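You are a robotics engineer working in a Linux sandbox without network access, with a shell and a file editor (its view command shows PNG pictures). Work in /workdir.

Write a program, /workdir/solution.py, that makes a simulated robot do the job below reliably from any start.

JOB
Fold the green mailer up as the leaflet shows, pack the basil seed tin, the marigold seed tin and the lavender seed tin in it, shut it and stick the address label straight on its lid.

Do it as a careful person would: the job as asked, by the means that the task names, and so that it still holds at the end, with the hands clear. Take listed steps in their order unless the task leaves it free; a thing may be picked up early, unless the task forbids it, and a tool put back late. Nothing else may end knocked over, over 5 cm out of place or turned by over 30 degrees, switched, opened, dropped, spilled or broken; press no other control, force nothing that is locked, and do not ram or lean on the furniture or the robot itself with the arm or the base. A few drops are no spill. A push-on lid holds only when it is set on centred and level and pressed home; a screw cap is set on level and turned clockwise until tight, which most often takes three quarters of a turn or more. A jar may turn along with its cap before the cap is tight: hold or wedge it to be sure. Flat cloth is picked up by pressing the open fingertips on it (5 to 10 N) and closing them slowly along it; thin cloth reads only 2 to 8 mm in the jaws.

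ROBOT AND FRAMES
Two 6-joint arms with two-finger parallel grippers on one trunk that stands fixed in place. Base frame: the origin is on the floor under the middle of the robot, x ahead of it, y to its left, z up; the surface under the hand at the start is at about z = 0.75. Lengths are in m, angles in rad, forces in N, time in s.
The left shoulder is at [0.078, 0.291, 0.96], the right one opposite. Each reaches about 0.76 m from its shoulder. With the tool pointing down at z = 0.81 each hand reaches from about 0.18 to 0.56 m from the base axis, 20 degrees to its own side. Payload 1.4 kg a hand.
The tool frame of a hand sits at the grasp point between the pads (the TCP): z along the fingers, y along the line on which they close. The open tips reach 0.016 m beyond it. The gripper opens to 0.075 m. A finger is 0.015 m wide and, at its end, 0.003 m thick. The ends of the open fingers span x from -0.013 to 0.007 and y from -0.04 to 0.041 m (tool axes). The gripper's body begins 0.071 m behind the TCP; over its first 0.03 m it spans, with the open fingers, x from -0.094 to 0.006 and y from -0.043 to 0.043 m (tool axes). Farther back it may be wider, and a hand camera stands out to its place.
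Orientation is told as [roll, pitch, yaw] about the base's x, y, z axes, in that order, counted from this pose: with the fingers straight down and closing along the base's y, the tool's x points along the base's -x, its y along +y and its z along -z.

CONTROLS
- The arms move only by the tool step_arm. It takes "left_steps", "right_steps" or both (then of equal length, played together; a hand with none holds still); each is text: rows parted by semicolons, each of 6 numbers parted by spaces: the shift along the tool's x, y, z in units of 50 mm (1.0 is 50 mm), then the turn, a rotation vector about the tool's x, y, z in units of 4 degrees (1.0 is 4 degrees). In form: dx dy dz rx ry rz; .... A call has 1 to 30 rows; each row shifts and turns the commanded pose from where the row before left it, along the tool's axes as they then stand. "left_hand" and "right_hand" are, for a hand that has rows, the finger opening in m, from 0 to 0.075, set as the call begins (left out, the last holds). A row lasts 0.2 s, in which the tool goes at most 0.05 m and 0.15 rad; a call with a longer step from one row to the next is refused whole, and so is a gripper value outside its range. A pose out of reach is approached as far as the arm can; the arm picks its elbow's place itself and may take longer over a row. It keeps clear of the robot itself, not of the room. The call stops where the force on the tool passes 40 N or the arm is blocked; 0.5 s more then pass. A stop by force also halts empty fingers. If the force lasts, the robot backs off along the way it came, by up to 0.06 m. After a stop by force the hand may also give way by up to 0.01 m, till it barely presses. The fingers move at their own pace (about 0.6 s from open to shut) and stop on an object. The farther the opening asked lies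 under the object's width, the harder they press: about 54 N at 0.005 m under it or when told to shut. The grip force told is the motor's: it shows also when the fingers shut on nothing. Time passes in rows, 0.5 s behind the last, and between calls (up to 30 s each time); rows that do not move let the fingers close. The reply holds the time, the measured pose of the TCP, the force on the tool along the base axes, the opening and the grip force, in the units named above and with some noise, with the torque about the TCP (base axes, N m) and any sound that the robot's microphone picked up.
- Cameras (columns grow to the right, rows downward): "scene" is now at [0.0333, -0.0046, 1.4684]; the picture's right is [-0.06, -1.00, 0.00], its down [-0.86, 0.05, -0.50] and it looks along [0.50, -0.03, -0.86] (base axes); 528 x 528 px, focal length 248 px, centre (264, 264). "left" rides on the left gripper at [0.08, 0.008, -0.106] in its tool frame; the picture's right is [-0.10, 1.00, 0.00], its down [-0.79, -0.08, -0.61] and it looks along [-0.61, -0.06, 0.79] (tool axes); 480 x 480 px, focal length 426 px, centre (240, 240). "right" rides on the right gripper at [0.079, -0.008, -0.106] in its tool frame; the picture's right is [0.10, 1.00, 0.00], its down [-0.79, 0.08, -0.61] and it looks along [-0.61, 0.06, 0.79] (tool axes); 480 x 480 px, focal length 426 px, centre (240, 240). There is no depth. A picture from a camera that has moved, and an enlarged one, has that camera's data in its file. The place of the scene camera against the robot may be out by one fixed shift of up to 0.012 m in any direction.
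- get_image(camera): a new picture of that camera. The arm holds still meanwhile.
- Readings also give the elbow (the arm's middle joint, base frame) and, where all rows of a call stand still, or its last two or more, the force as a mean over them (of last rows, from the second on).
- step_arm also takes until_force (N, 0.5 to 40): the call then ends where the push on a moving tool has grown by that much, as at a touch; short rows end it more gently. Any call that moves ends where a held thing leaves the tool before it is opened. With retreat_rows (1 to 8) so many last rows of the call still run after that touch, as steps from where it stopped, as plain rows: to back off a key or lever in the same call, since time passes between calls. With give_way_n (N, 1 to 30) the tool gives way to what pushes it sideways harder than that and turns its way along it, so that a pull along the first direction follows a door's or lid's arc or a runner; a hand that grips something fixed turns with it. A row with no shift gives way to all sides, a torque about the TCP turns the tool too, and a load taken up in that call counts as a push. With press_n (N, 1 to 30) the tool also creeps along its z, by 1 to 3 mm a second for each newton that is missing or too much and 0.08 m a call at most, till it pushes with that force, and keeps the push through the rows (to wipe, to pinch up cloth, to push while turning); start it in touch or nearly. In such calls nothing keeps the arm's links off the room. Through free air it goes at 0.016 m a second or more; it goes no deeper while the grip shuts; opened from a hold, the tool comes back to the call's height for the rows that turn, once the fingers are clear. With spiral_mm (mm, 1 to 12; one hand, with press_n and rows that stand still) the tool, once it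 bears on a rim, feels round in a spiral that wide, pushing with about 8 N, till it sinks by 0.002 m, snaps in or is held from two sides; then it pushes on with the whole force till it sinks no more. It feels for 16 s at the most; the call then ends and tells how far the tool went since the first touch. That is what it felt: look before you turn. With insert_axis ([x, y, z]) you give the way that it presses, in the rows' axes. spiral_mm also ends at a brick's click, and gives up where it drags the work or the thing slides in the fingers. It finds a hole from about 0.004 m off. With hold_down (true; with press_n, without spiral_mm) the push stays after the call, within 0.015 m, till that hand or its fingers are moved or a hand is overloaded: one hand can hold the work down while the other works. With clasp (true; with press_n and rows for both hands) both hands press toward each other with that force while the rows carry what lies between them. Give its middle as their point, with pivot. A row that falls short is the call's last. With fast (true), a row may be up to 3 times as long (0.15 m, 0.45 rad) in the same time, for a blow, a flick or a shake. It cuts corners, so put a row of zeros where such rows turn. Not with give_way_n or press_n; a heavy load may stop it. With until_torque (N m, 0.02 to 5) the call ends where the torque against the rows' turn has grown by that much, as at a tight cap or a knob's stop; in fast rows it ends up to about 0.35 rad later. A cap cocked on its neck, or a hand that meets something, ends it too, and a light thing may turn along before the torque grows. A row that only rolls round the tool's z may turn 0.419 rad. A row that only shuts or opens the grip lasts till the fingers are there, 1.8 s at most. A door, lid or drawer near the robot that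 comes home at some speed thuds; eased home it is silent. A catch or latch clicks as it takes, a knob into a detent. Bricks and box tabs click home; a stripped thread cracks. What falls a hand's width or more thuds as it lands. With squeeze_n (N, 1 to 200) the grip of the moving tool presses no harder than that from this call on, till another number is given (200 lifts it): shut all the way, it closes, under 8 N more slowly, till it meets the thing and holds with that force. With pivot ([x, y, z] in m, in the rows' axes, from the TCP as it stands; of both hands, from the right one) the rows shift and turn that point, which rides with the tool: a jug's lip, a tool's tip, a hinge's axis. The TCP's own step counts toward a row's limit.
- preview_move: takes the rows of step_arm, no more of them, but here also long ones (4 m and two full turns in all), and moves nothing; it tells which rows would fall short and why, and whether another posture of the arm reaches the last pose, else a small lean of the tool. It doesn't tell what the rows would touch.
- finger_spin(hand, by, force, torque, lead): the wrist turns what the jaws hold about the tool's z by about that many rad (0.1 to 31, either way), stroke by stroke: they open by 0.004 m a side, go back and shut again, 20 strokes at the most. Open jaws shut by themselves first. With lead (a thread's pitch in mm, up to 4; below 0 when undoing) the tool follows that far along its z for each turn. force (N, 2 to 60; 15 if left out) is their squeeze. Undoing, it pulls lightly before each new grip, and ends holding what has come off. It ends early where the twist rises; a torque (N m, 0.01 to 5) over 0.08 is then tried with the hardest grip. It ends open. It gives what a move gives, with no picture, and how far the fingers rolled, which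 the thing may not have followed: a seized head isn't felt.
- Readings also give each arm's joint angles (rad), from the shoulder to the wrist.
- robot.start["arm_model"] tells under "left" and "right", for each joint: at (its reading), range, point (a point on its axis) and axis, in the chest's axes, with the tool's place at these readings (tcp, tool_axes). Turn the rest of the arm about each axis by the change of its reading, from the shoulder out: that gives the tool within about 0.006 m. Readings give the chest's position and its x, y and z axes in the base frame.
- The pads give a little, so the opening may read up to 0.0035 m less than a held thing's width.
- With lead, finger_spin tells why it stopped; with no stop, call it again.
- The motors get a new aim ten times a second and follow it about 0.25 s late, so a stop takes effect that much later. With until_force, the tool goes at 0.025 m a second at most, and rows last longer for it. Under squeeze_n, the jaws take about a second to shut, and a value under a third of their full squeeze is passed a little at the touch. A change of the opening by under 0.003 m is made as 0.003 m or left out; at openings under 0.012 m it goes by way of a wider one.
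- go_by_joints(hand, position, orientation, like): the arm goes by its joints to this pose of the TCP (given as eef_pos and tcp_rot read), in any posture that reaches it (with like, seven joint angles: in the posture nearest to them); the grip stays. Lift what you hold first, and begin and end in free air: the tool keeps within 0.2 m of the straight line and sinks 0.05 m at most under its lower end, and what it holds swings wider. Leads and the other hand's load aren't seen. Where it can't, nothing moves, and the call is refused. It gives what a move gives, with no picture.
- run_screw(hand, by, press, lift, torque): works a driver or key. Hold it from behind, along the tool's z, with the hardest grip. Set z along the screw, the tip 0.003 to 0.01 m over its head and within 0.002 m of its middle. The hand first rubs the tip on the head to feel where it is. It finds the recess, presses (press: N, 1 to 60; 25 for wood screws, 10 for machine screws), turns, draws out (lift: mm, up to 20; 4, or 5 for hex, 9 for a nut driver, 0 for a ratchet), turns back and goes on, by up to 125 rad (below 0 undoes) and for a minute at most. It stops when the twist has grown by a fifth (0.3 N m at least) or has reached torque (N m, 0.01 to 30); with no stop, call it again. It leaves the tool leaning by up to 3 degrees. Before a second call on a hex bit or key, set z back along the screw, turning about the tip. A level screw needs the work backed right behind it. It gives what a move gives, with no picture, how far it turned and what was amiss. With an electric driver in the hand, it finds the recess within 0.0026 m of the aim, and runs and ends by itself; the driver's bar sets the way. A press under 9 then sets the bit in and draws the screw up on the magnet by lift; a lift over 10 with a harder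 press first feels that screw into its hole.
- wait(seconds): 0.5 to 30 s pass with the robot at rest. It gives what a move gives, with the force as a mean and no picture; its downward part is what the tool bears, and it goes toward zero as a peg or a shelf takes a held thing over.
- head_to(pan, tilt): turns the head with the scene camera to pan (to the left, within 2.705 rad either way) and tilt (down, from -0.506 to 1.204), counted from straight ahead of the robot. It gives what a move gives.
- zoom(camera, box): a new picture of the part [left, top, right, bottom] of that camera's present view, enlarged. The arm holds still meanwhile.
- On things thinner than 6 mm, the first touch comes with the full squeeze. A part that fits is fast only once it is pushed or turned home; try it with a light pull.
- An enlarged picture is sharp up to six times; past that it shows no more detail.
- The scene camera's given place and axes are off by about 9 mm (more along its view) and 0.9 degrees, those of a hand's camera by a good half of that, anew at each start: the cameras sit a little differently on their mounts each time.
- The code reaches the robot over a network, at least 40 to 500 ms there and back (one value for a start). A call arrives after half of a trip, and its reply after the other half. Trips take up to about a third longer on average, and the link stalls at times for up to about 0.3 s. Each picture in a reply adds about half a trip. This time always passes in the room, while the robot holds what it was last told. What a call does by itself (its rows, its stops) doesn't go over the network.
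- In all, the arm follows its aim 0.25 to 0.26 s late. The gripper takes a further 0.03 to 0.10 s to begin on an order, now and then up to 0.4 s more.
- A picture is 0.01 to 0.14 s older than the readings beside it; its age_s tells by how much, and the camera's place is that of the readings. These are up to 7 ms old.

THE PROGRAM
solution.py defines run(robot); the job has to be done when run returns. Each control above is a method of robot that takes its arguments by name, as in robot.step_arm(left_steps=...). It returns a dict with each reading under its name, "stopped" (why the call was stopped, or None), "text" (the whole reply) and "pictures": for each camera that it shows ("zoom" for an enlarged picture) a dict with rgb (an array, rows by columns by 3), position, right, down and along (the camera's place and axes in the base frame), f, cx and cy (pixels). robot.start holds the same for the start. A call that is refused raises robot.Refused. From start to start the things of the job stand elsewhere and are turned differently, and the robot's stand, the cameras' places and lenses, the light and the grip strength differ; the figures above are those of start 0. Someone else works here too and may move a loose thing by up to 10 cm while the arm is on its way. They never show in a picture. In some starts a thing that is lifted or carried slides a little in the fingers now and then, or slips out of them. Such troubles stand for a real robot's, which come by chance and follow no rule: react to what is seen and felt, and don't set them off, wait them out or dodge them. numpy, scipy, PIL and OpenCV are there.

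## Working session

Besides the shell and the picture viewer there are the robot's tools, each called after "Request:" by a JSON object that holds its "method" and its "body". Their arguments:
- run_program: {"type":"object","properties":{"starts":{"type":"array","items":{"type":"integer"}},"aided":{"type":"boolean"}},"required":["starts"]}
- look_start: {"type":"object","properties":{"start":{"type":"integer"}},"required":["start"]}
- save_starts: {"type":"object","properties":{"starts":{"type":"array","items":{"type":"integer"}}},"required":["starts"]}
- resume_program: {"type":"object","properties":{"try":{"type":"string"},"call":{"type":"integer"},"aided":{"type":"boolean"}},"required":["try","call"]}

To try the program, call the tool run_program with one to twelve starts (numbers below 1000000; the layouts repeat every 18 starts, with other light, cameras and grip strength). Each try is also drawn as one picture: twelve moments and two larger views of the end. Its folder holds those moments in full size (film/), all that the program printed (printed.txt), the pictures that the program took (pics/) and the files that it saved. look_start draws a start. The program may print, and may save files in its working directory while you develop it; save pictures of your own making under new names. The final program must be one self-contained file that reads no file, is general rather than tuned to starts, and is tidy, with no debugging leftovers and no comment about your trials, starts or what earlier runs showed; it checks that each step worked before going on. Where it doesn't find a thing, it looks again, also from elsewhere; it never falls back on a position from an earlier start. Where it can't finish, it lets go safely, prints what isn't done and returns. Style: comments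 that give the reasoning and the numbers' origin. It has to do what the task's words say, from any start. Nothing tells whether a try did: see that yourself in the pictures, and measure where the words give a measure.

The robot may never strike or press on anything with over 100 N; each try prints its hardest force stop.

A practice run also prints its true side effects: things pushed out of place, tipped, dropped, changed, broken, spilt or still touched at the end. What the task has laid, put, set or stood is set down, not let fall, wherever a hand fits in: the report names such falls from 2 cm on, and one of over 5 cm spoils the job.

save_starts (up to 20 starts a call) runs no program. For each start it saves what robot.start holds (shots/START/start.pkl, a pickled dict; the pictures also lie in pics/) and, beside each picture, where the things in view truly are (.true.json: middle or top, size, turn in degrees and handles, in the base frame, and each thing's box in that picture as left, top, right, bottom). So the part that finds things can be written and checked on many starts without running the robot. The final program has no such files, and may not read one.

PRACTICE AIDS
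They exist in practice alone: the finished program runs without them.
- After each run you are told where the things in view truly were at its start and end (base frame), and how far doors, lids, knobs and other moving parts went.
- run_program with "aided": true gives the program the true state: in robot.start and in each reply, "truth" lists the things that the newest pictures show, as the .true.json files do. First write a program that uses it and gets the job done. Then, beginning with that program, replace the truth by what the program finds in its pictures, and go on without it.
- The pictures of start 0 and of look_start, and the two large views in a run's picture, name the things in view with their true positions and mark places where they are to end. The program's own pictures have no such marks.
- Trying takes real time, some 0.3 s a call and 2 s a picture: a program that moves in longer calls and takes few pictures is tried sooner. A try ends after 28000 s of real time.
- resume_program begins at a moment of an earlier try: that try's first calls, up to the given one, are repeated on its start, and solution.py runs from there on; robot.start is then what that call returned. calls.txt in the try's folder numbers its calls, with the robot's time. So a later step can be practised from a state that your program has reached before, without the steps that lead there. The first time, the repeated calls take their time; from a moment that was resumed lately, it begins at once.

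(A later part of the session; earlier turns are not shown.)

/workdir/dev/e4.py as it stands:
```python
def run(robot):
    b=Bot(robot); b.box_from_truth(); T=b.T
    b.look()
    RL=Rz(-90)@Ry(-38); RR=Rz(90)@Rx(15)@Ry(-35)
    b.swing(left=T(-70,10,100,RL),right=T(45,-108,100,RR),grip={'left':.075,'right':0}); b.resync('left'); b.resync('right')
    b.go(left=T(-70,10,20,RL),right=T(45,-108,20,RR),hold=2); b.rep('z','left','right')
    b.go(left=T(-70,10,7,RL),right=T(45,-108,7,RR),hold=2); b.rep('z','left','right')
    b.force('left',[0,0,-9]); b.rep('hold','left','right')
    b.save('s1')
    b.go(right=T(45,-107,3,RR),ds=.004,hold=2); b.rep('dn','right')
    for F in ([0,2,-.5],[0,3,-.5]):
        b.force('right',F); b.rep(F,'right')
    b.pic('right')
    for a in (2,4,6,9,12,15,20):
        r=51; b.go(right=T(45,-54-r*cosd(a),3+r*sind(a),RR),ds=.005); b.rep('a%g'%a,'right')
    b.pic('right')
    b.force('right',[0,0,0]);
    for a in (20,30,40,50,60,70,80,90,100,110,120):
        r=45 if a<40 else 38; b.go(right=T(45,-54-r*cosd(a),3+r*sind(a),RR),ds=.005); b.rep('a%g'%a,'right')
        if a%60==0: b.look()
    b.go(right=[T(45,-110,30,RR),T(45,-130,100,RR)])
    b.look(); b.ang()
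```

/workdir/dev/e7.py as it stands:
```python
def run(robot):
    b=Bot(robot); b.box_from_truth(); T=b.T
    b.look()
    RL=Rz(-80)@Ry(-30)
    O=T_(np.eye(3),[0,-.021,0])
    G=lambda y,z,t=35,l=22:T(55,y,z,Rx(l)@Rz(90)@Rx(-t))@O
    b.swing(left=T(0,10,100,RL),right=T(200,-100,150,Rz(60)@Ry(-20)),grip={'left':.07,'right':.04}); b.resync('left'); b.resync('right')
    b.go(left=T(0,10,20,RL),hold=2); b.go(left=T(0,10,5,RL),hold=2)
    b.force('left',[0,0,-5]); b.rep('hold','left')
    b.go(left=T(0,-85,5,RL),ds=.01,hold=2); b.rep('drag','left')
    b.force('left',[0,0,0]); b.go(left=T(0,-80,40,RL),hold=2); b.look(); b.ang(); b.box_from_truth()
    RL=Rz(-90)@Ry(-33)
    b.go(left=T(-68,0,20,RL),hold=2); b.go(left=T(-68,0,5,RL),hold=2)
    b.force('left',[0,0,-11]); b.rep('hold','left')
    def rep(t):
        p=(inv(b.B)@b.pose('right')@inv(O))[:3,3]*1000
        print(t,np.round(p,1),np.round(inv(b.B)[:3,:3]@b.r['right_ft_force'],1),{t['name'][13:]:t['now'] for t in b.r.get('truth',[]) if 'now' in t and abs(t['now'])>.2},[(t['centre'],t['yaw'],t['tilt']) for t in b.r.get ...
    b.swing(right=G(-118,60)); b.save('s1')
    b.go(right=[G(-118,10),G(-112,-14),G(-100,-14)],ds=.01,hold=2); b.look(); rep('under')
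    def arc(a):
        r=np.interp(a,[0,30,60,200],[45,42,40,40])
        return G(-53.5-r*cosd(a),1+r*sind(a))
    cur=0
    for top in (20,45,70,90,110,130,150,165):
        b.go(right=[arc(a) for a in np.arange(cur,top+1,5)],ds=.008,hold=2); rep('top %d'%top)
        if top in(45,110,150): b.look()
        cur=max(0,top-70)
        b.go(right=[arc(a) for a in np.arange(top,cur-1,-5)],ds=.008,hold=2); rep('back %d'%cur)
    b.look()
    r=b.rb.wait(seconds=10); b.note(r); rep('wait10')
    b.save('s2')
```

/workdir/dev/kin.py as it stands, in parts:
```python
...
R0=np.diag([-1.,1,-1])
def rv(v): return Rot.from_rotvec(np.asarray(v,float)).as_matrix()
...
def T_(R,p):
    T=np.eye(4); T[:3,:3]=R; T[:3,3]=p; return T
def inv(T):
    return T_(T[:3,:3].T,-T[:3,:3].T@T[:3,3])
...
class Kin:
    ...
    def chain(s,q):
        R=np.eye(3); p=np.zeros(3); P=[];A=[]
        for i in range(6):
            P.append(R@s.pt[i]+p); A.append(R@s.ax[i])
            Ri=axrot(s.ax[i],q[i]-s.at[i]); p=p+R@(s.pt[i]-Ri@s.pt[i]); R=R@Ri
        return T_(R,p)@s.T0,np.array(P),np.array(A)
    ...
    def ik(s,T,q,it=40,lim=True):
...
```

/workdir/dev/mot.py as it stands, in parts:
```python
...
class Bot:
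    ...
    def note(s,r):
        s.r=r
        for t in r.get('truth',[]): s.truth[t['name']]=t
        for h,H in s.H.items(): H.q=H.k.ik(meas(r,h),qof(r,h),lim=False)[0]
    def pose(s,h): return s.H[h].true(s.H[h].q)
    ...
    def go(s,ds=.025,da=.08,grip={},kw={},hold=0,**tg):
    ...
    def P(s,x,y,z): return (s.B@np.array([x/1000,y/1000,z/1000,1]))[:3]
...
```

View /workdir/view/a.png

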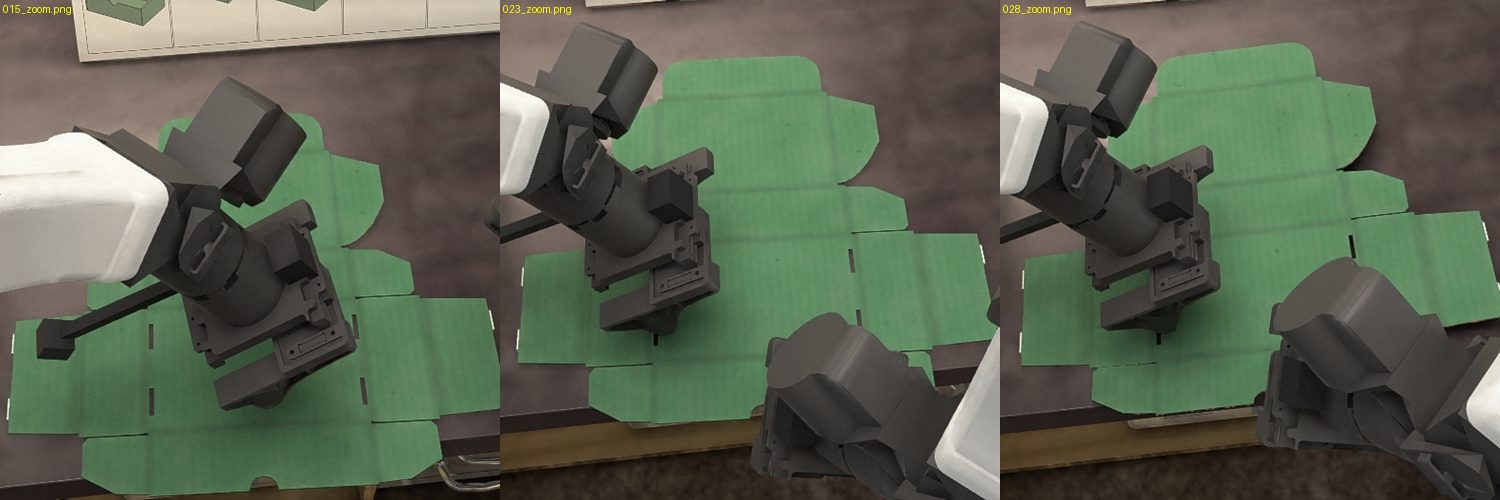

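```bash
cd /workdir; cat > dev/geo.py <<'EOF'
import sys; sys.path.insert(0,'/workdir/dev')
from kin import *
import cv2
from scipy.spatial import ConvexHull,cKDTree
def Rz(d): return rv([0,0,np.radians(d)])
def Ry(d): return rv([0,np.radians(d),0])
def Rx(d): return rv([np.radians(d),0,0])
def cosd(a): return np.cos(np.radians(a))
def sind(a): return np.sin(np.radians(a))
TIP=T_(np.eye(3),[0,0,.016])
_st=pickle.load(open('/workdir/shots/3/start.pkl','rb'))
KIN={h:Kin(_st['arm_model'][h],np.array([0,0,.96])) for h in('left','right')}
def boxv(x,y,z): return np.array([(a,b,c) for a in x for b in y for c in z],float)
def cyl(a,b,r,n=10):
    a,b=np.array(a,float),np.array(b,float); d=(b-a)/np.linalg.norm(b-a); u=np.cross(d,[.3,.5,.8]); u/=np.linalg.norm(u); v=np.cross(d,u)
    t=np.arange(n)*2*np.pi/n; c=r*(np.outer(np.cos(t),u)+np.outer(np.sin(t),v)); return np.vstack([a+c,b+c])
def hand_parts(w,h='right'):
    """convex pieces in the tip frame, mm"""
    o=[]; sg=-1 if h=='right' else 1
    for s in(-1,1):
        def sec(z,x0,t): return [(x,s*(w/2+y),z) for x in(6,x0) for y in(0,t)]
        o+=[np.array(sec(0,-5.5,2)+sec(-28,-30,6.5)),np.array(sec(-28,-30,6.5)+sec(-54,-52,16.7)),np.array(sec(-54,-52,16.7)+sec(-66,-95,22)+sec(-78,-95,27))]
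    b=max(45,w/2+32)
    o+=[boxv((-95,6),(-b,b),(-78,-92)),boxv((-95,6),(-45,45),(-92,-107)),cyl((-44,0,-107),(-44,0,-160),29),boxv((-20,80),(sg*8-6,sg*8+6),(-130,-142)),boxv((72,100),(sg*8-14,sg*8+14),(-118,-152))]
    return o
def arm_parts(h,q,w):
    k=KIN[h]; T,P,A=k.chain(q); T=T@TIP; P=P*1000
    o=[v@T[:3,:3].T+T[:3,3]*1000 for v in hand_parts(w,h)]
    c5=P[4]+A[4]*((P[5]-P[4])@A[4])   # j5 / j6 crossing
    o+=[cyl(c5-A[4]*30,c5+A[4]*70,32),cyl(P[3]-A[3]*36,P[3]+A[3]*36,34),cyl(P[3],P[4],30),cyl(P[2],P[3],38),cyl(P[1],P[2],38)]
    return o
def surf(v,d=6):
    H=ConvexHull(v,qhull_options='QJ'); out=[]
    for t in H.simplices:
        a,b,c=v[t]; n=int(max(np.linalg.norm(b-a),np.linalg.norm(c-a),np.linalg.norm(c-b))/d)+1
        i,j=np.meshgrid(np.arange(n+1),np.arange(n+1)); m=i+j<=n
        out.append(a+np.outer(i[m]/n,b-a)+np.outer(j[m]/n,c-a))
    p=np.vstack(out); return p[np.unique(np.round(p/(d*.6)).astype(int),axis=0,return_index=True)[1]]
def gjk(A,B):
    """distance between convex hulls (Frank-Wolfe / Gilbert)"""
    v=A.mean(0)-B.mean(0)
    for _ in range(60):
        w=A[np.argmin(A@v)]-B[np.argmax(B@v)]; n=np.linalg.norm(v)
        if n<.05 or n-w@v/n<.15: break
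        d=w-v; v=v+d*np.clip(-v@d/(d@d),0,1)
    return max(0,w@v/max(n,1e-9))
def dist(P1,P2,cut=60):
    best=(cut,None,None)
    c1=[(p.mean(0),np.linalg.norm(p-p.mean(0),axis=1).max()) for p in P1]; c2=[(p.mean(0),np.linalg.norm(p-p.mean(0),axis=1).max()) for p in P2]
    for i,a in enumerate(P1):
        for j,b in enumerate(P2):
            if np.linalg.norm(c1[i][0]-c2[j][0])-c1[i][1]-c2[j][1]>best[0]: continue
            d=gjk(a,b)
            if d<best[0]: best=(d,i,j)
    return best
def solve(h,T):
    k=KIN[h]; p=T[:3,3]-k.pt[0]; best=None
    q0=np.array([-np.arctan2(p[1],p[0]),.5,1.5,1.,1.57,0])
    for q4,q6 in((1,0),(.3,1),(.3,-1)):
        q0[3],q0[5]=q4,q6; q,e=k.ik(T@inv(TIP),q0)
        m=min((q-k.rng[:,0]).min(),(k.rng[:,1]-q).min())
        if e<1e-3: return q,m
    return q,-e
def draw(parts,name,ctr,views=('top','front','right'),S=1.1,N=520):
    ims=[]
    for v in views:
        ax={'top':([0,-1,0],[-1,0,0],[0,0,1]),'front':([0,-1,0],[0,0,-1],[-1,0,0]),'right':([1,0,0],[0,0,-1],[0,-1,0])}[v]; M=np.array(ax,float)
        im=np.full((N,N,3),255,np.uint8)
        for p,col in sorted(parts,key=lambda a:(a[0]@M[2]).mean()):
            uv=((p-ctr)@M[:2].T*S+N/2).astype(np.int32); hl=cv2.convexHull(uv); ov=im.copy(); cv2.fillPoly(ov,[hl],col); im=cv2.addWeighted(ov,.6,im,.4,0); cv2.polylines(im,[hl],True,(0,0,0))
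        ims.append(im)
    return np.hstack(ims)
if __name__=='__main__':
    B=T_(Rz(-93),[.4,-.059,.75])
    def T(x,y,z,R): return T_(B[:3,:3]@Rz(90)@R@R0,(B@np.array([x/1000,y/1000,z/1000,1]))[:3])
    for xh in(-50,-35,-20):
      for lean in(22,30):
        ql,m=solve('left',T(xh,0,2,Rz(-90)@Ry(-38))); L=arm_parts('left',ql,70); o=[]
        for y,z in((-100,-10),(-53,42),(-15,10)):
            qr,m2=solve('right',T(68,y,z,Rx(lean)@Rz(90)@Rx(-35))@T_(np.eye(3),[0,-.021,0])); R=arm_parts('right',qr,40); o.append((round(m2,2),dist(L,R)))
        print(xh,lean,round(m,2),o)
    cv2.imwrite('view/a.png',draw([(p,(255,150,150)) for p in L]+[(p,(150,150,255)) for p in R],'a',np.array([400,-59,850])))
EOF
python3 dev/geo.py
```

```text
-50 22 0.98 [(np.float64(0.28), (np.float64(41.657121182267474), 2, 2)), (np.float64(0.44), (np.float64(33.53678185673305), 6, 5)), (np.float64(0.53), (np.float64(21.097472681330235), 2, 5))]
-50 30 0.98 [(np.float64(0.19), (np.float64(55.108244177627675), 2, 2)), (np.float64(0.35), (np.float64(45.41598664607072), 6, 5)), (np.float64(0.46), (np.float64(28.95309156637139), 2, 5))]
-35 22 0.99 [(np.float64(0.28), (np.float64(31.79425008974602), 6, 2)), (np.float64(0.44), (np.float64(25.36356434313953), 6, 5)), (np.float64(0.53), (np.float64(8.427236639853685), 2, 5))]
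-35 30 0.99 [(np.float64(0.19), (np.float64(43.17296063694386), 2, 2)), (np.float64(0.35), (np.float64(34.661233932003206), 6, 5)), (np.float64(0.46), (np.float64(15.79395141270007), 2, 5))]
-20 22 1.0 [(np.float64(0.28), (np.float64(22.045630469496615), 6, 6)), (np.float64(0.44), (np.float64(19.851603274307212), 6, 2)), (np.float64(0.53), (np.float64(0.29968856577023134), 2, 6))]
-20 30 1.0 [(np.float64(0.19), (np.float64(31.40406026109311), 6, 2)), (np.float64(0.35), (np.float64(26.58354001159951), 6, 5)), (np.float64(0.46), (np.float64(2.779210604378063), 2, 5))]
```

View /workdir/view/a.png

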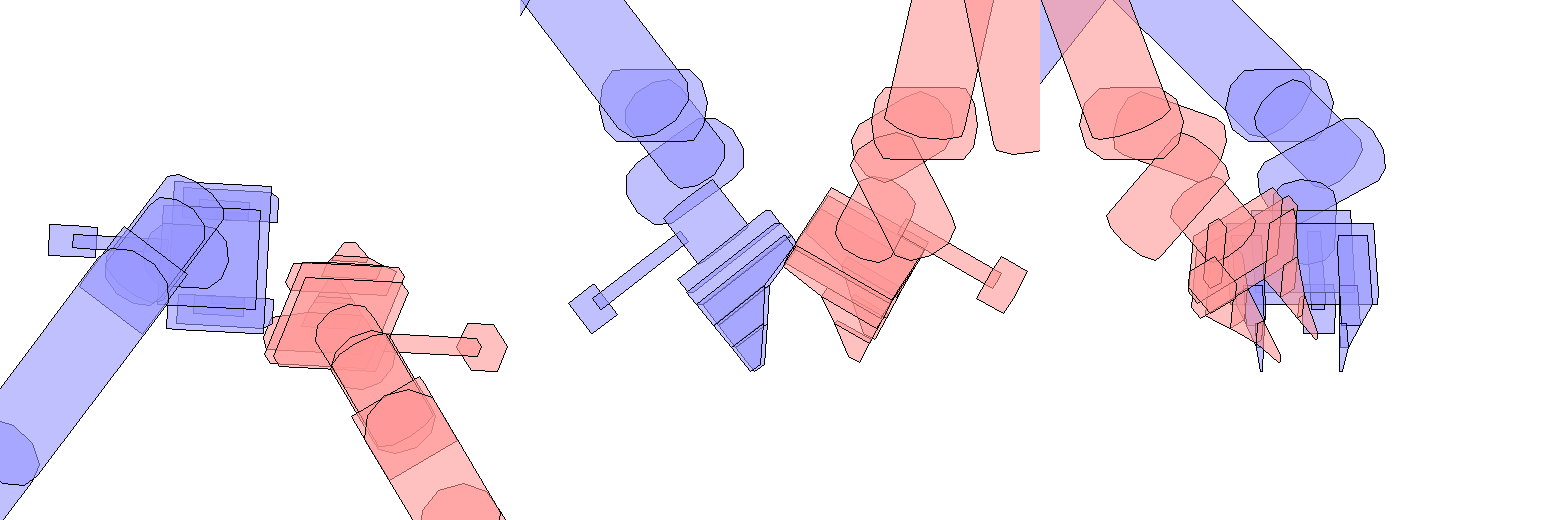

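```bash
cd /workdir; python3 - <<'EOF'
s=open('dev/e7.py').read()
s=s.replace("T(0,-85,5,RL)","T(0,-100,5,RL)").replace("T(0,-80,40,RL)","T(0,-90,40,RL)").replace("RL=Rz(-90)@Ry(-33)","RL=Rz(-90)@Ry(-38)")
s=s.replace("b.go(left=T(-68,0,20,RL),hold=2); b.go(left=T(-68,0,5,RL),hold=2)","b.go(left=T(-35,20,20,RL),hold=2,grip={'left':.04}); b.go(left=T(-35,20,5,RL),hold=2)").replace("[0,0,-11]","[0,0,-16]")
s=s.replace("t=35,l=22:T(55,","t=35,l=28:T(62,").replace("(20,45,70,90,110,130,150,165)","(20,45,70,90,110,130,145)").replace("[45,42,40,40]","[42,40,38,38]").replace("in(45,110,150)","in(45,110,145)")
s=s.replace("cur=max(0,top-70)","cur=max(0,top-80)")
open('dev/e7.py','w').write(s)
EOF
cat dev/kin.py dev/mot.py dev/e7.py > solution.py
```

```text
(no output)
```

Request:
{"method": "run_program", "body": {"starts": [3], "aided": true}}

```text
start 3: the program ran to its end; ended at 101 s after 37 calls; force stops 0; side effects: sp mailer is still touched; picture: runs/020_start3/film.png
truly, at the start (base frame, m): green mailer middle [0.461, -0.066, 0.751], turned -93.0 degrees; basil seed tin middle [0.474, 0.274, 0.782], turned -87.0 degrees; green mailer inside top [0.465, -0.066, 0.752], turned -93.0 degrees; marigold seed tin middle [0.478, 0.198, 0.782], turned -87.0 degrees; lavender seed tin middle [0.55, 0.278, 0.782], turned -87.0 degrees; address label middle [0.524, -0.42, 0.825], turned -90.0 degrees; label feeder middle [0.56, -0.42, 0.787], turned -90.0 degrees; green mailer right inner wall middle [0.453, -0.231, 0.751], turned to 0.0 degrees (shut 90.0, open 0.0); green mailer right front ear middle [0.379, -0.168, 0.751], turned to -0.0 degrees (shut 90.0, open 0.0); green mailer right wall top middle [0.454, -0.204, 0.751],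 turned to 0.0 degrees (shut 90.0, open 0.0); seed tin tray middle [0.514, 0.238, 0.765], turned -87.0 degrees; green mailer right outer wall middle [0.455, -0.177, 0.751], turned to -0.0 degrees (shut 90.0, open 0.0); tomato seed tin middle [0.554, 0.202, 0.782], turned -87.0 degrees; green mailer right back ear middle [0.532, -0.176, 0.751], turned to 0.0 degrees (shut 90.0, open 0.0)
truly, at the end (base frame, m): green mailer middle [0.393, -0.06, 0.751], turned -93.0 degrees; basil seed tin middle [0.474, 0.274, 0.782], turned -87.0 degrees; green mailer inside top [0.397, -0.06, 0.752], turned -93.0 degrees; marigold seed tin middle [0.478, 0.198, 0.782], turned -87.0 degrees; address label middle [0.524, -0.42, 0.825], turned -90.0 degrees; green mailer right front ear middle [0.329, -0.163, 0.774], turned to -0.8 degrees (shut 90.0, open 0.0); green mailer left outer wall middle [0.399, 0.051, 0.751], turned to 0.0 degrees (shut 90.0, open 0.0); green mailer back wall middle [0.472, -0.064, 0.751], turned to 0.0 degrees (shut 90.0, open 0.0); green mailer front wall middle [0.334, -0.057, 0.775], turned to 76.6 degrees (shut 90.0, open 0.0); green mailer left back ear middle [0.476, 0.042, 0.751], turned to 0.0 degrees (shut 90.0, open 0.0); green mailer right outer wall middle [0.388, -0.171, 0.751], turned to 0.0 degrees (shut 90.0, open 0.0); green mailer left wall top middle [0.4, 0.078, 0.751], turned to -0.0 degrees (shut 90.0, open 0.0); green mailer left front ear middle [0.34, 0.049, 0.774], turned to -0.8 degrees (shut 90.0, open 0.0); green mailer left inner wall middle [0.402, 0.105, 0.751], turned to -0.0 degrees (shut 90.0, open 0.0); green mailer right inner wall middle [0.385, -0.225, 0.751], turned to -0.0 degrees (shut 90.0, open 0.0); green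 mailer lid middle [0.549, -0.068, 0.751], turned to -0.0 degrees (shut 90.0, open 0.0)
truly, parts that move: green mailer right inner wall turns from 90 (shut) to 0 (open) degrees: 0 at the start, 0 to 0 on the way, -0 at the end; green mailer right front ear turns from 90 (shut) to 0 (open) degrees: -0 at the start, -11.3 to -0 on the way, -0.8 at the end; green mailer right wall top turns from 90 (shut) to 0 (open) degrees: 0 at the start, 0 to 0 on the way, -0 at the end; green mailer right outer wall turns from 90 (shut) to 0 (open) degrees: -0 at the start, -0 to -0 on the way, 0 at the end; green mailer right back ear turns from 90 (shut) to 0 (open) degrees: 0 at the start, 0 to 0 on the way, 0 at the end; green mailer back wall turns from 90 (shut) to 0 (open) degrees: -0 at the start, -0 to -0 on the way, 0 at the end; green mailer front wall turns from 90 (shut) to 0 (open) degrees: 0 at the start, 0 to 143.7 on the way, 76.6 at the end; green mailer left outer wall turns from 90 (shut) to 0 (open) degrees: -0 at the start, -0 to -0 on the way, 0 at the end
hold l p=[2.2 6.1 6.9] err=[ 2.2 -3.8  1.8] rot=0.3 F=[-1.2 -2.6  8.1] w=69.8 {} ([0.0, 0.0, 1.0], -93.0, 0)
drag l p=[ -0.7 -85.9   9.6] err=[-0.6 14.2  4.6] rot=2.7 F=[0.9 3.2 6.5] w=69.8 {} ([-4.0, -68.0, 1.0], -94.0, 0)
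     {} [([0.391, -0.059, 0.751], -94.0, 0)]
hold l p=[-40.2  17.    1.5] err=[-5.2 -3.  -3.5] rot=1.4 F=[-0.1  0.3 20.7] w=40.0 {} ([-0.0, 1.0, 1.0], -94.0, 0)
SAVED s1 call 16
under [  64.9 -102.9  -17.9] [ 0.4 -1.5  0.8] {} [([0.392, -0.059, 0.751], -94.0, 0)]
top 20 [  65.6 -103.     6.7] [-0.8 -1.4 -3.3] {'front wall': 15.6} [([0.392, -0.059, 0.751], -94.0, 0)]
back 0 [  66.5 -106.5   -6.5] [-0.4 -1.3  1.5] {'front wall': 2.6} [([0.392, -0.059, 0.751], -94.0, 0)]
top 45 [ 66.1 -96.6  19.6] [-1.3 -2.8 -2.9] {'front wall': 30.9} [([0.392, -0.059, 0.751], -94.0, 0)]
back 0 [  67.5 -106.2   -6.5] [ 0.5 -1.   3.3] {'front wall': 2.7} [([0.392, -0.059, 0.751], -94.0, 0)]
top 70 [ 68.3 -92.8  20.5] [-0.6 -5.5 -2. ] {'front wall': 32.6} [([0.393, -0.06, 0.751], -93.0, 0)]
back 0 [  66.8 -101.4   -5. ] [ 0.1 -0.4  1.5] {'front wall': 11.4} [([0.393, -0.06, 0.751], -93.0, 0)]
top 90 [ 67.2 -70.6  26. ] [ 1.  -3.1  0.9] {'front wall': 61.5} [([0.393, -0.06, 0.751], -93.0, 0)]
back 10 [ 64.9 -96.5   5.4] [-0.   0.1  1.5] {'front wall': 30.5} [([0.393, -0.06, 0.751], -93.0, 0)]
top 110 [ 65.6 -60.2  24.2] [ 0.9 -5.6  3.1] {'front wall': 76.8} [([0.393, -0.06, 0.751], -93.0, 0)]
back 30 [ 65.9 -90.4  16.9] [-0.   0.1  2.1] {'front wall': 39.0} [([0.393, -0.06, 0.751], -93.0, 0)]
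top 130 [ 65.1 -39.3  23.2] [ 0.6 -4.9  3.6] {'front wall': 125.2} [([0.393, -0.06, 0.751], -93.0, 0)]
back 50 [ 63.6 -80.7  27.6] [-0.1  0.4  0.5] {'front wall': 64.6} [([0.393, -0.06, 0.751], -93.0, 0)]
top 145 [ 62.9 -30.9  19.1] [ 1.6 -5.2  6.8] {'right front ear': -10.3, 'front wall': 143.5, 'left front ear': -10.3} [([0.393, -0.06, 0.751], -93.0, 0)]
back 65 [ 62.9 -69.3  35.4] [-1.2  1.  -0.2] {'right front ear': -0.8, 'front wall': 76.7, 'left front ear': -0.8} [([0.393, -0.06, 0.751], -93.0, 0)]
wait10 [ 62.7 -70.   35.2] [-0.7  1.1  0. ] {'right front ear': -0.8, 'front wall': 76.6, 'left front ear': -0.8} [([0.393, -0.06, 0.751], -93.0, 0)]
SAVED s2 call 37
```

```bash
cd /workdir; head -12 runs/020_start3/printed.txt | cut -c1-200
```

```text
hold l p=[2.2 6.1 6.9] err=[ 2.2 -3.8  1.8] rot=0.3 F=[-1.2 -2.6  8.1] w=69.8 {} ([0.0, 0.0, 1.0], -93.0, 0)
drag l p=[ -0.7 -85.9   9.6] err=[-0.6 14.2  4.6] rot=2.7 F=[0.9 3.2 6.5] w=69.8 {} ([-4.0, -68.0, 1.0], -94.0, 0)
     {} [([0.391, -0.059, 0.751], -94.0, 0)]
hold l p=[-40.2  17.    1.5] err=[-5.2 -3.  -3.5] rot=1.4 F=[-0.1  0.3 20.7] w=40.0 {} ([-0.0, 1.0, 1.0], -94.0, 0)
SAVED s1 call 16
under [  64.9 -102.9  -17.9] [ 0.4 -1.5  0.8] {} [([0.392, -0.059, 0.751], -94.0, 0)]
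top 20 [  65.6 -103.     6.7] [-0.8 -1.4 -3.3] {'front wall': 15.6} [([0.392, -0.059, 0.751], -94.0, 0)]
back 0 [  66.5 -106.5   -6.5] [-0.4 -1.3  1.5] {'front wall': 2.6} [([0.392, -0.059, 0.751], -94.0, 0)]
top 45 [ 66.1 -96.6  19.6] [-1.3 -2.8 -2.9] {'front wall': 30.9} [([0.392, -0.059, 0.751], -94.0, 0)]
back 0 [  67.5 -106.2   -6.5] [ 0.5 -1.   3.3] {'front wall': 2.7} [([0.392, -0.059, 0.751], -94.0, 0)]
top 70 [ 68.3 -92.8  20.5] [-0.6 -5.5 -2. ] {'front wall': 32.6} [([0.393, -0.06, 0.751], -93.0, 0)]
back 0 [  66.8 -101.4   -5. ] [ 0.1 -0.4  1.5] {'front wall': 11.4} [([0.393, -0.06, 0.751], -93.0, 0)]
```

```bash
cd /workdir; cat > dev/e9.py <<'EOF'
def run(robot):
    b=Bot(robot,'/workdir/runs/020_start3/s2.pkl'); T=b.T
    O=T_(np.eye(3),[0,-.021,0])
    G=lambda y,z,t=35,l=28:T(62,y,z,Rx(l)@Rz(90)@Rx(-t))@O
    def rep(t):
        p=(inv(b.B)@b.pose('right')@inv(O))[:3,3]*1000
        print(t,np.round(p,1),np.round(inv(b.B)[:3,:3]@b.r['right_ft_force'],1),{t['name'][13:]:t['now'] for t in b.r.get('truth',[]) if 'now' in t and abs(t['now'])>.2})
    def arc(a,r=42): return G(-53.5-r*cosd(a),1+r*sind(a))
    for top,w in((140,0),(140,20),(140,0),(160,0),(160,20)):
        b.go(right=[arc(a) for a in np.arange(50,top+1,10)],ds=.012,hold=2); rep('top %d'%top)
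        if w: b.note(b.rb.wait(seconds=w)); rep('waited')
        b.go(right=[arc(a) for a in np.arange(top,49,-10)],ds=.012,hold=2); rep('back')
    b.note(b.rb.wait(seconds=20)); rep('waited')
EOF
cat dev/kin.py dev/mot.py dev/e9.py > solution.py
```

```text
(no output)
```

Request:
{"method": "resume_program", "body": {"try": "runs/020_start3", "call": 37, "aided": true}}

```text
start 3: the program ran to its end; ended at 195 s after 13 calls; force stops 0; side effects: sp mailer is still touched; sp mailer front is still touched; picture: runs/021_start3/film.png
truly, at the start (base frame, m): green mailer middle [0.461, -0.066, 0.751], turned -93.0 degrees; basil seed tin middle [0.474, 0.274, 0.782], turned -87.0 degrees; green mailer inside top [0.465, -0.066, 0.752], turned -93.0 degrees; marigold seed tin middle [0.478, 0.198, 0.782], turned -87.0 degrees; lavender seed tin middle [0.55, 0.278, 0.782], turned -87.0 degrees; address label middle [0.524, -0.42, 0.825], turned -90.0 degrees; label feeder middle [0.56, -0.42, 0.787], turned -90.0 degrees; green mailer right inner wall middle [0.453, -0.231, 0.751], turned to 0.0 degrees (shut 90.0, open 0.0); green mailer right front ear middle [0.379, -0.168, 0.751], turned to -0.0 degrees (shut 90.0, open 0.0); green mailer right wall top middle [0.454, -0.204, 0.751], turned to 0.0 degrees (shut 90.0, open 0.0); seed tin tray middle [0.514, 0.238, 0.765], turned -87.0 degrees; green mailer right outer wall middle [0.455, -0.177, 0.751], turned to -0.0 degrees (shut 90.0, open 0.0); tomato seed tin middle [0.554, 0.202, 0.782], turned -87.0 degrees; green mailer right back ear middle [0.532, -0.176, 0.751], turned to 0.0 degrees (shut 90.0, open 0.0)
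truly, at the end (base frame, m): green mailer middle [0.394, -0.06, 0.751], turned -93.0 degrees; basil seed tin middle [0.474, 0.274, 0.782], turned -87.0 degrees; green mailer inside top [0.398, -0.06, 0.752], turned -93.0 degrees; marigold seed tin middle [0.478, 0.198, 0.782], turned -87.0 degrees; address label middle [0.524, -0.42, 0.825], turned -90.0 degrees; green mailer right front ear middle [0.323, -0.157, 0.776], turned to -44.4 degrees (shut 90.0, open 0.0); green mailer left outer wall middle [0.399, 0.051, 0.751], turned to 0.0 degrees (shut 90.0, open 0.0); green mailer back wall middle [0.472, -0.064, 0.751], turned to 0.0 degrees (shut 90.0, open 0.0); green mailer front wall middle [0.344, -0.058, 0.775], turned to 97.3 degrees (shut 90.0, open 0.0); green mailer left back ear middle [0.476, 0.043, 0.751], turned to 0.0 degrees (shut 90.0, open 0.0); green mailer left wall top middle [0.401, 0.078, 0.751], turned to 0.0 degrees (shut 90.0, open 0.0); green mailer right outer wall middle [0.389, -0.171, 0.751], turned to 0.0 degrees (shut 90.0, open 0.0); green mailer left front ear middle [0.332, 0.043, 0.776], turned to -44.4 degrees (shut 90.0, open 0.0); green mailer left inner wall middle [0.402, 0.105, 0.751], turned to -0.0 degrees (shut 90.0, open 0.0); green mailer right inner wall middle [0.386, -0.225, 0.751], turned to -0.0 degrees (shut 90.0, open 0.0); green mailer lid middle [0.55, -0.068, 0.751], turned to -0.0 degrees (shut 90.0, open 0.0)
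truly, parts that move: green mailer right inner wall turns from 90 (shut) to 0 (open) degrees: 0 at the start, 0 to 0 on the way, -0 at the end; green mailer right front ear turns from 90 (shut) to 0 (open) degrees: -0 at the start, -77.6 to -0 on the way, -44.4 at the end; green mailer right wall top turns from 90 (shut) to 0 (open) degrees: 0 at the start, 0 to 0 on the way, -0 at the end; green mailer right outer wall turns from 90 (shut) to 0 (open) degrees: -0 at the start, -0 to -0 on the way, 0 at the end; green mailer right back ear turns from 90 (shut) to 0 (open) degrees: 0 at the start, 0 to 0 on the way, 0 at the end; green mailer back wall turns from 90 (shut) to 0 (open) degrees: -0 at the start, -0 to -0 on the way, 0 at the end; green mailer front wall turns from 90 (shut) to 0 (open) degrees: 0 at the start, 0 to 162.8 on the way, 97.3 at the end; green mailer left outer wall turns from 90 (shut) to 0 (open) degrees: -0 at the start, -0 to -0 on the way, 0 at the end
top 140 [ 63.2 -27.   24.6] [ 1.5 -3.5  3.7] {'right front ear': -4.5, 'front wall': 140.2, 'left front ear': -4.5}
back [ 63.3 -82.   29.6] [-0.5  0.5  0.5] {'right front ear': -0.8, 'front wall': 78.7, 'left front ear': -0.8}
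top 140 [ 62.5 -27.1  23.8] [ 1.2 -4.3  4.5] {'right front ear': -5.8, 'front wall': 141.0, 'left front ear': -5.8}
waited [ 62.3 -25.9  23.1] [ 0.8 -4.6  3. ] {'right front ear': -11.1, 'front wall': 143.1, 'left front ear': -11.1}
back [ 63.7 -81.3  29.9] [-0.4  0.7  0.8] {'right front ear': -0.4, 'front wall': 84.8, 'left front ear': -0.4}
top 140 [ 64.9 -29.3  22.3] [ 1.7 -4.4  5.3] {'right front ear': -5.1, 'front wall': 140.6, 'left front ear': -5.1}
back [ 64.6 -82.5  28.1] [0.1 0.5 1.1] {'right front ear': -0.7, 'front wall': 84.8, 'left front ear': -0.7}
top 160 [ 62.3 -21.3  17.3] [  4.5 -10.   15.6] {'right front ear': -36.2, 'front wall': 153.8, 'left front ear': -36.2}
back [ 64.1 -82.2  29.3] [0.7 1.  1.4] {'right front ear': -29.2, 'front wall': 88.7, 'left front ear': -29.2}
top 160 [ 64.3 -22.8  12.2] [ 3.2 -7.2 10.6] {'right front ear': -71.2, 'front wall': 162.2, 'left front ear': -71.2}
waited [ 64.3 -21.8  11.9] [ 3.8 -8.  10.5] {'right front ear': -77.6, 'front wall': 162.8, 'left front ear': -77.6}
back [ 61.2 -79.6  32. ] [1.2 0.4 1.7] {'right front ear': -44.4, 'front wall': 97.5, 'left front ear': -44.4}
waited [ 61.2 -79.8  31.8] [0.4 0.6 1.2] {'right front ear': -44.4, 'front wall': 97.3, 'left front ear': -44.4}
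```

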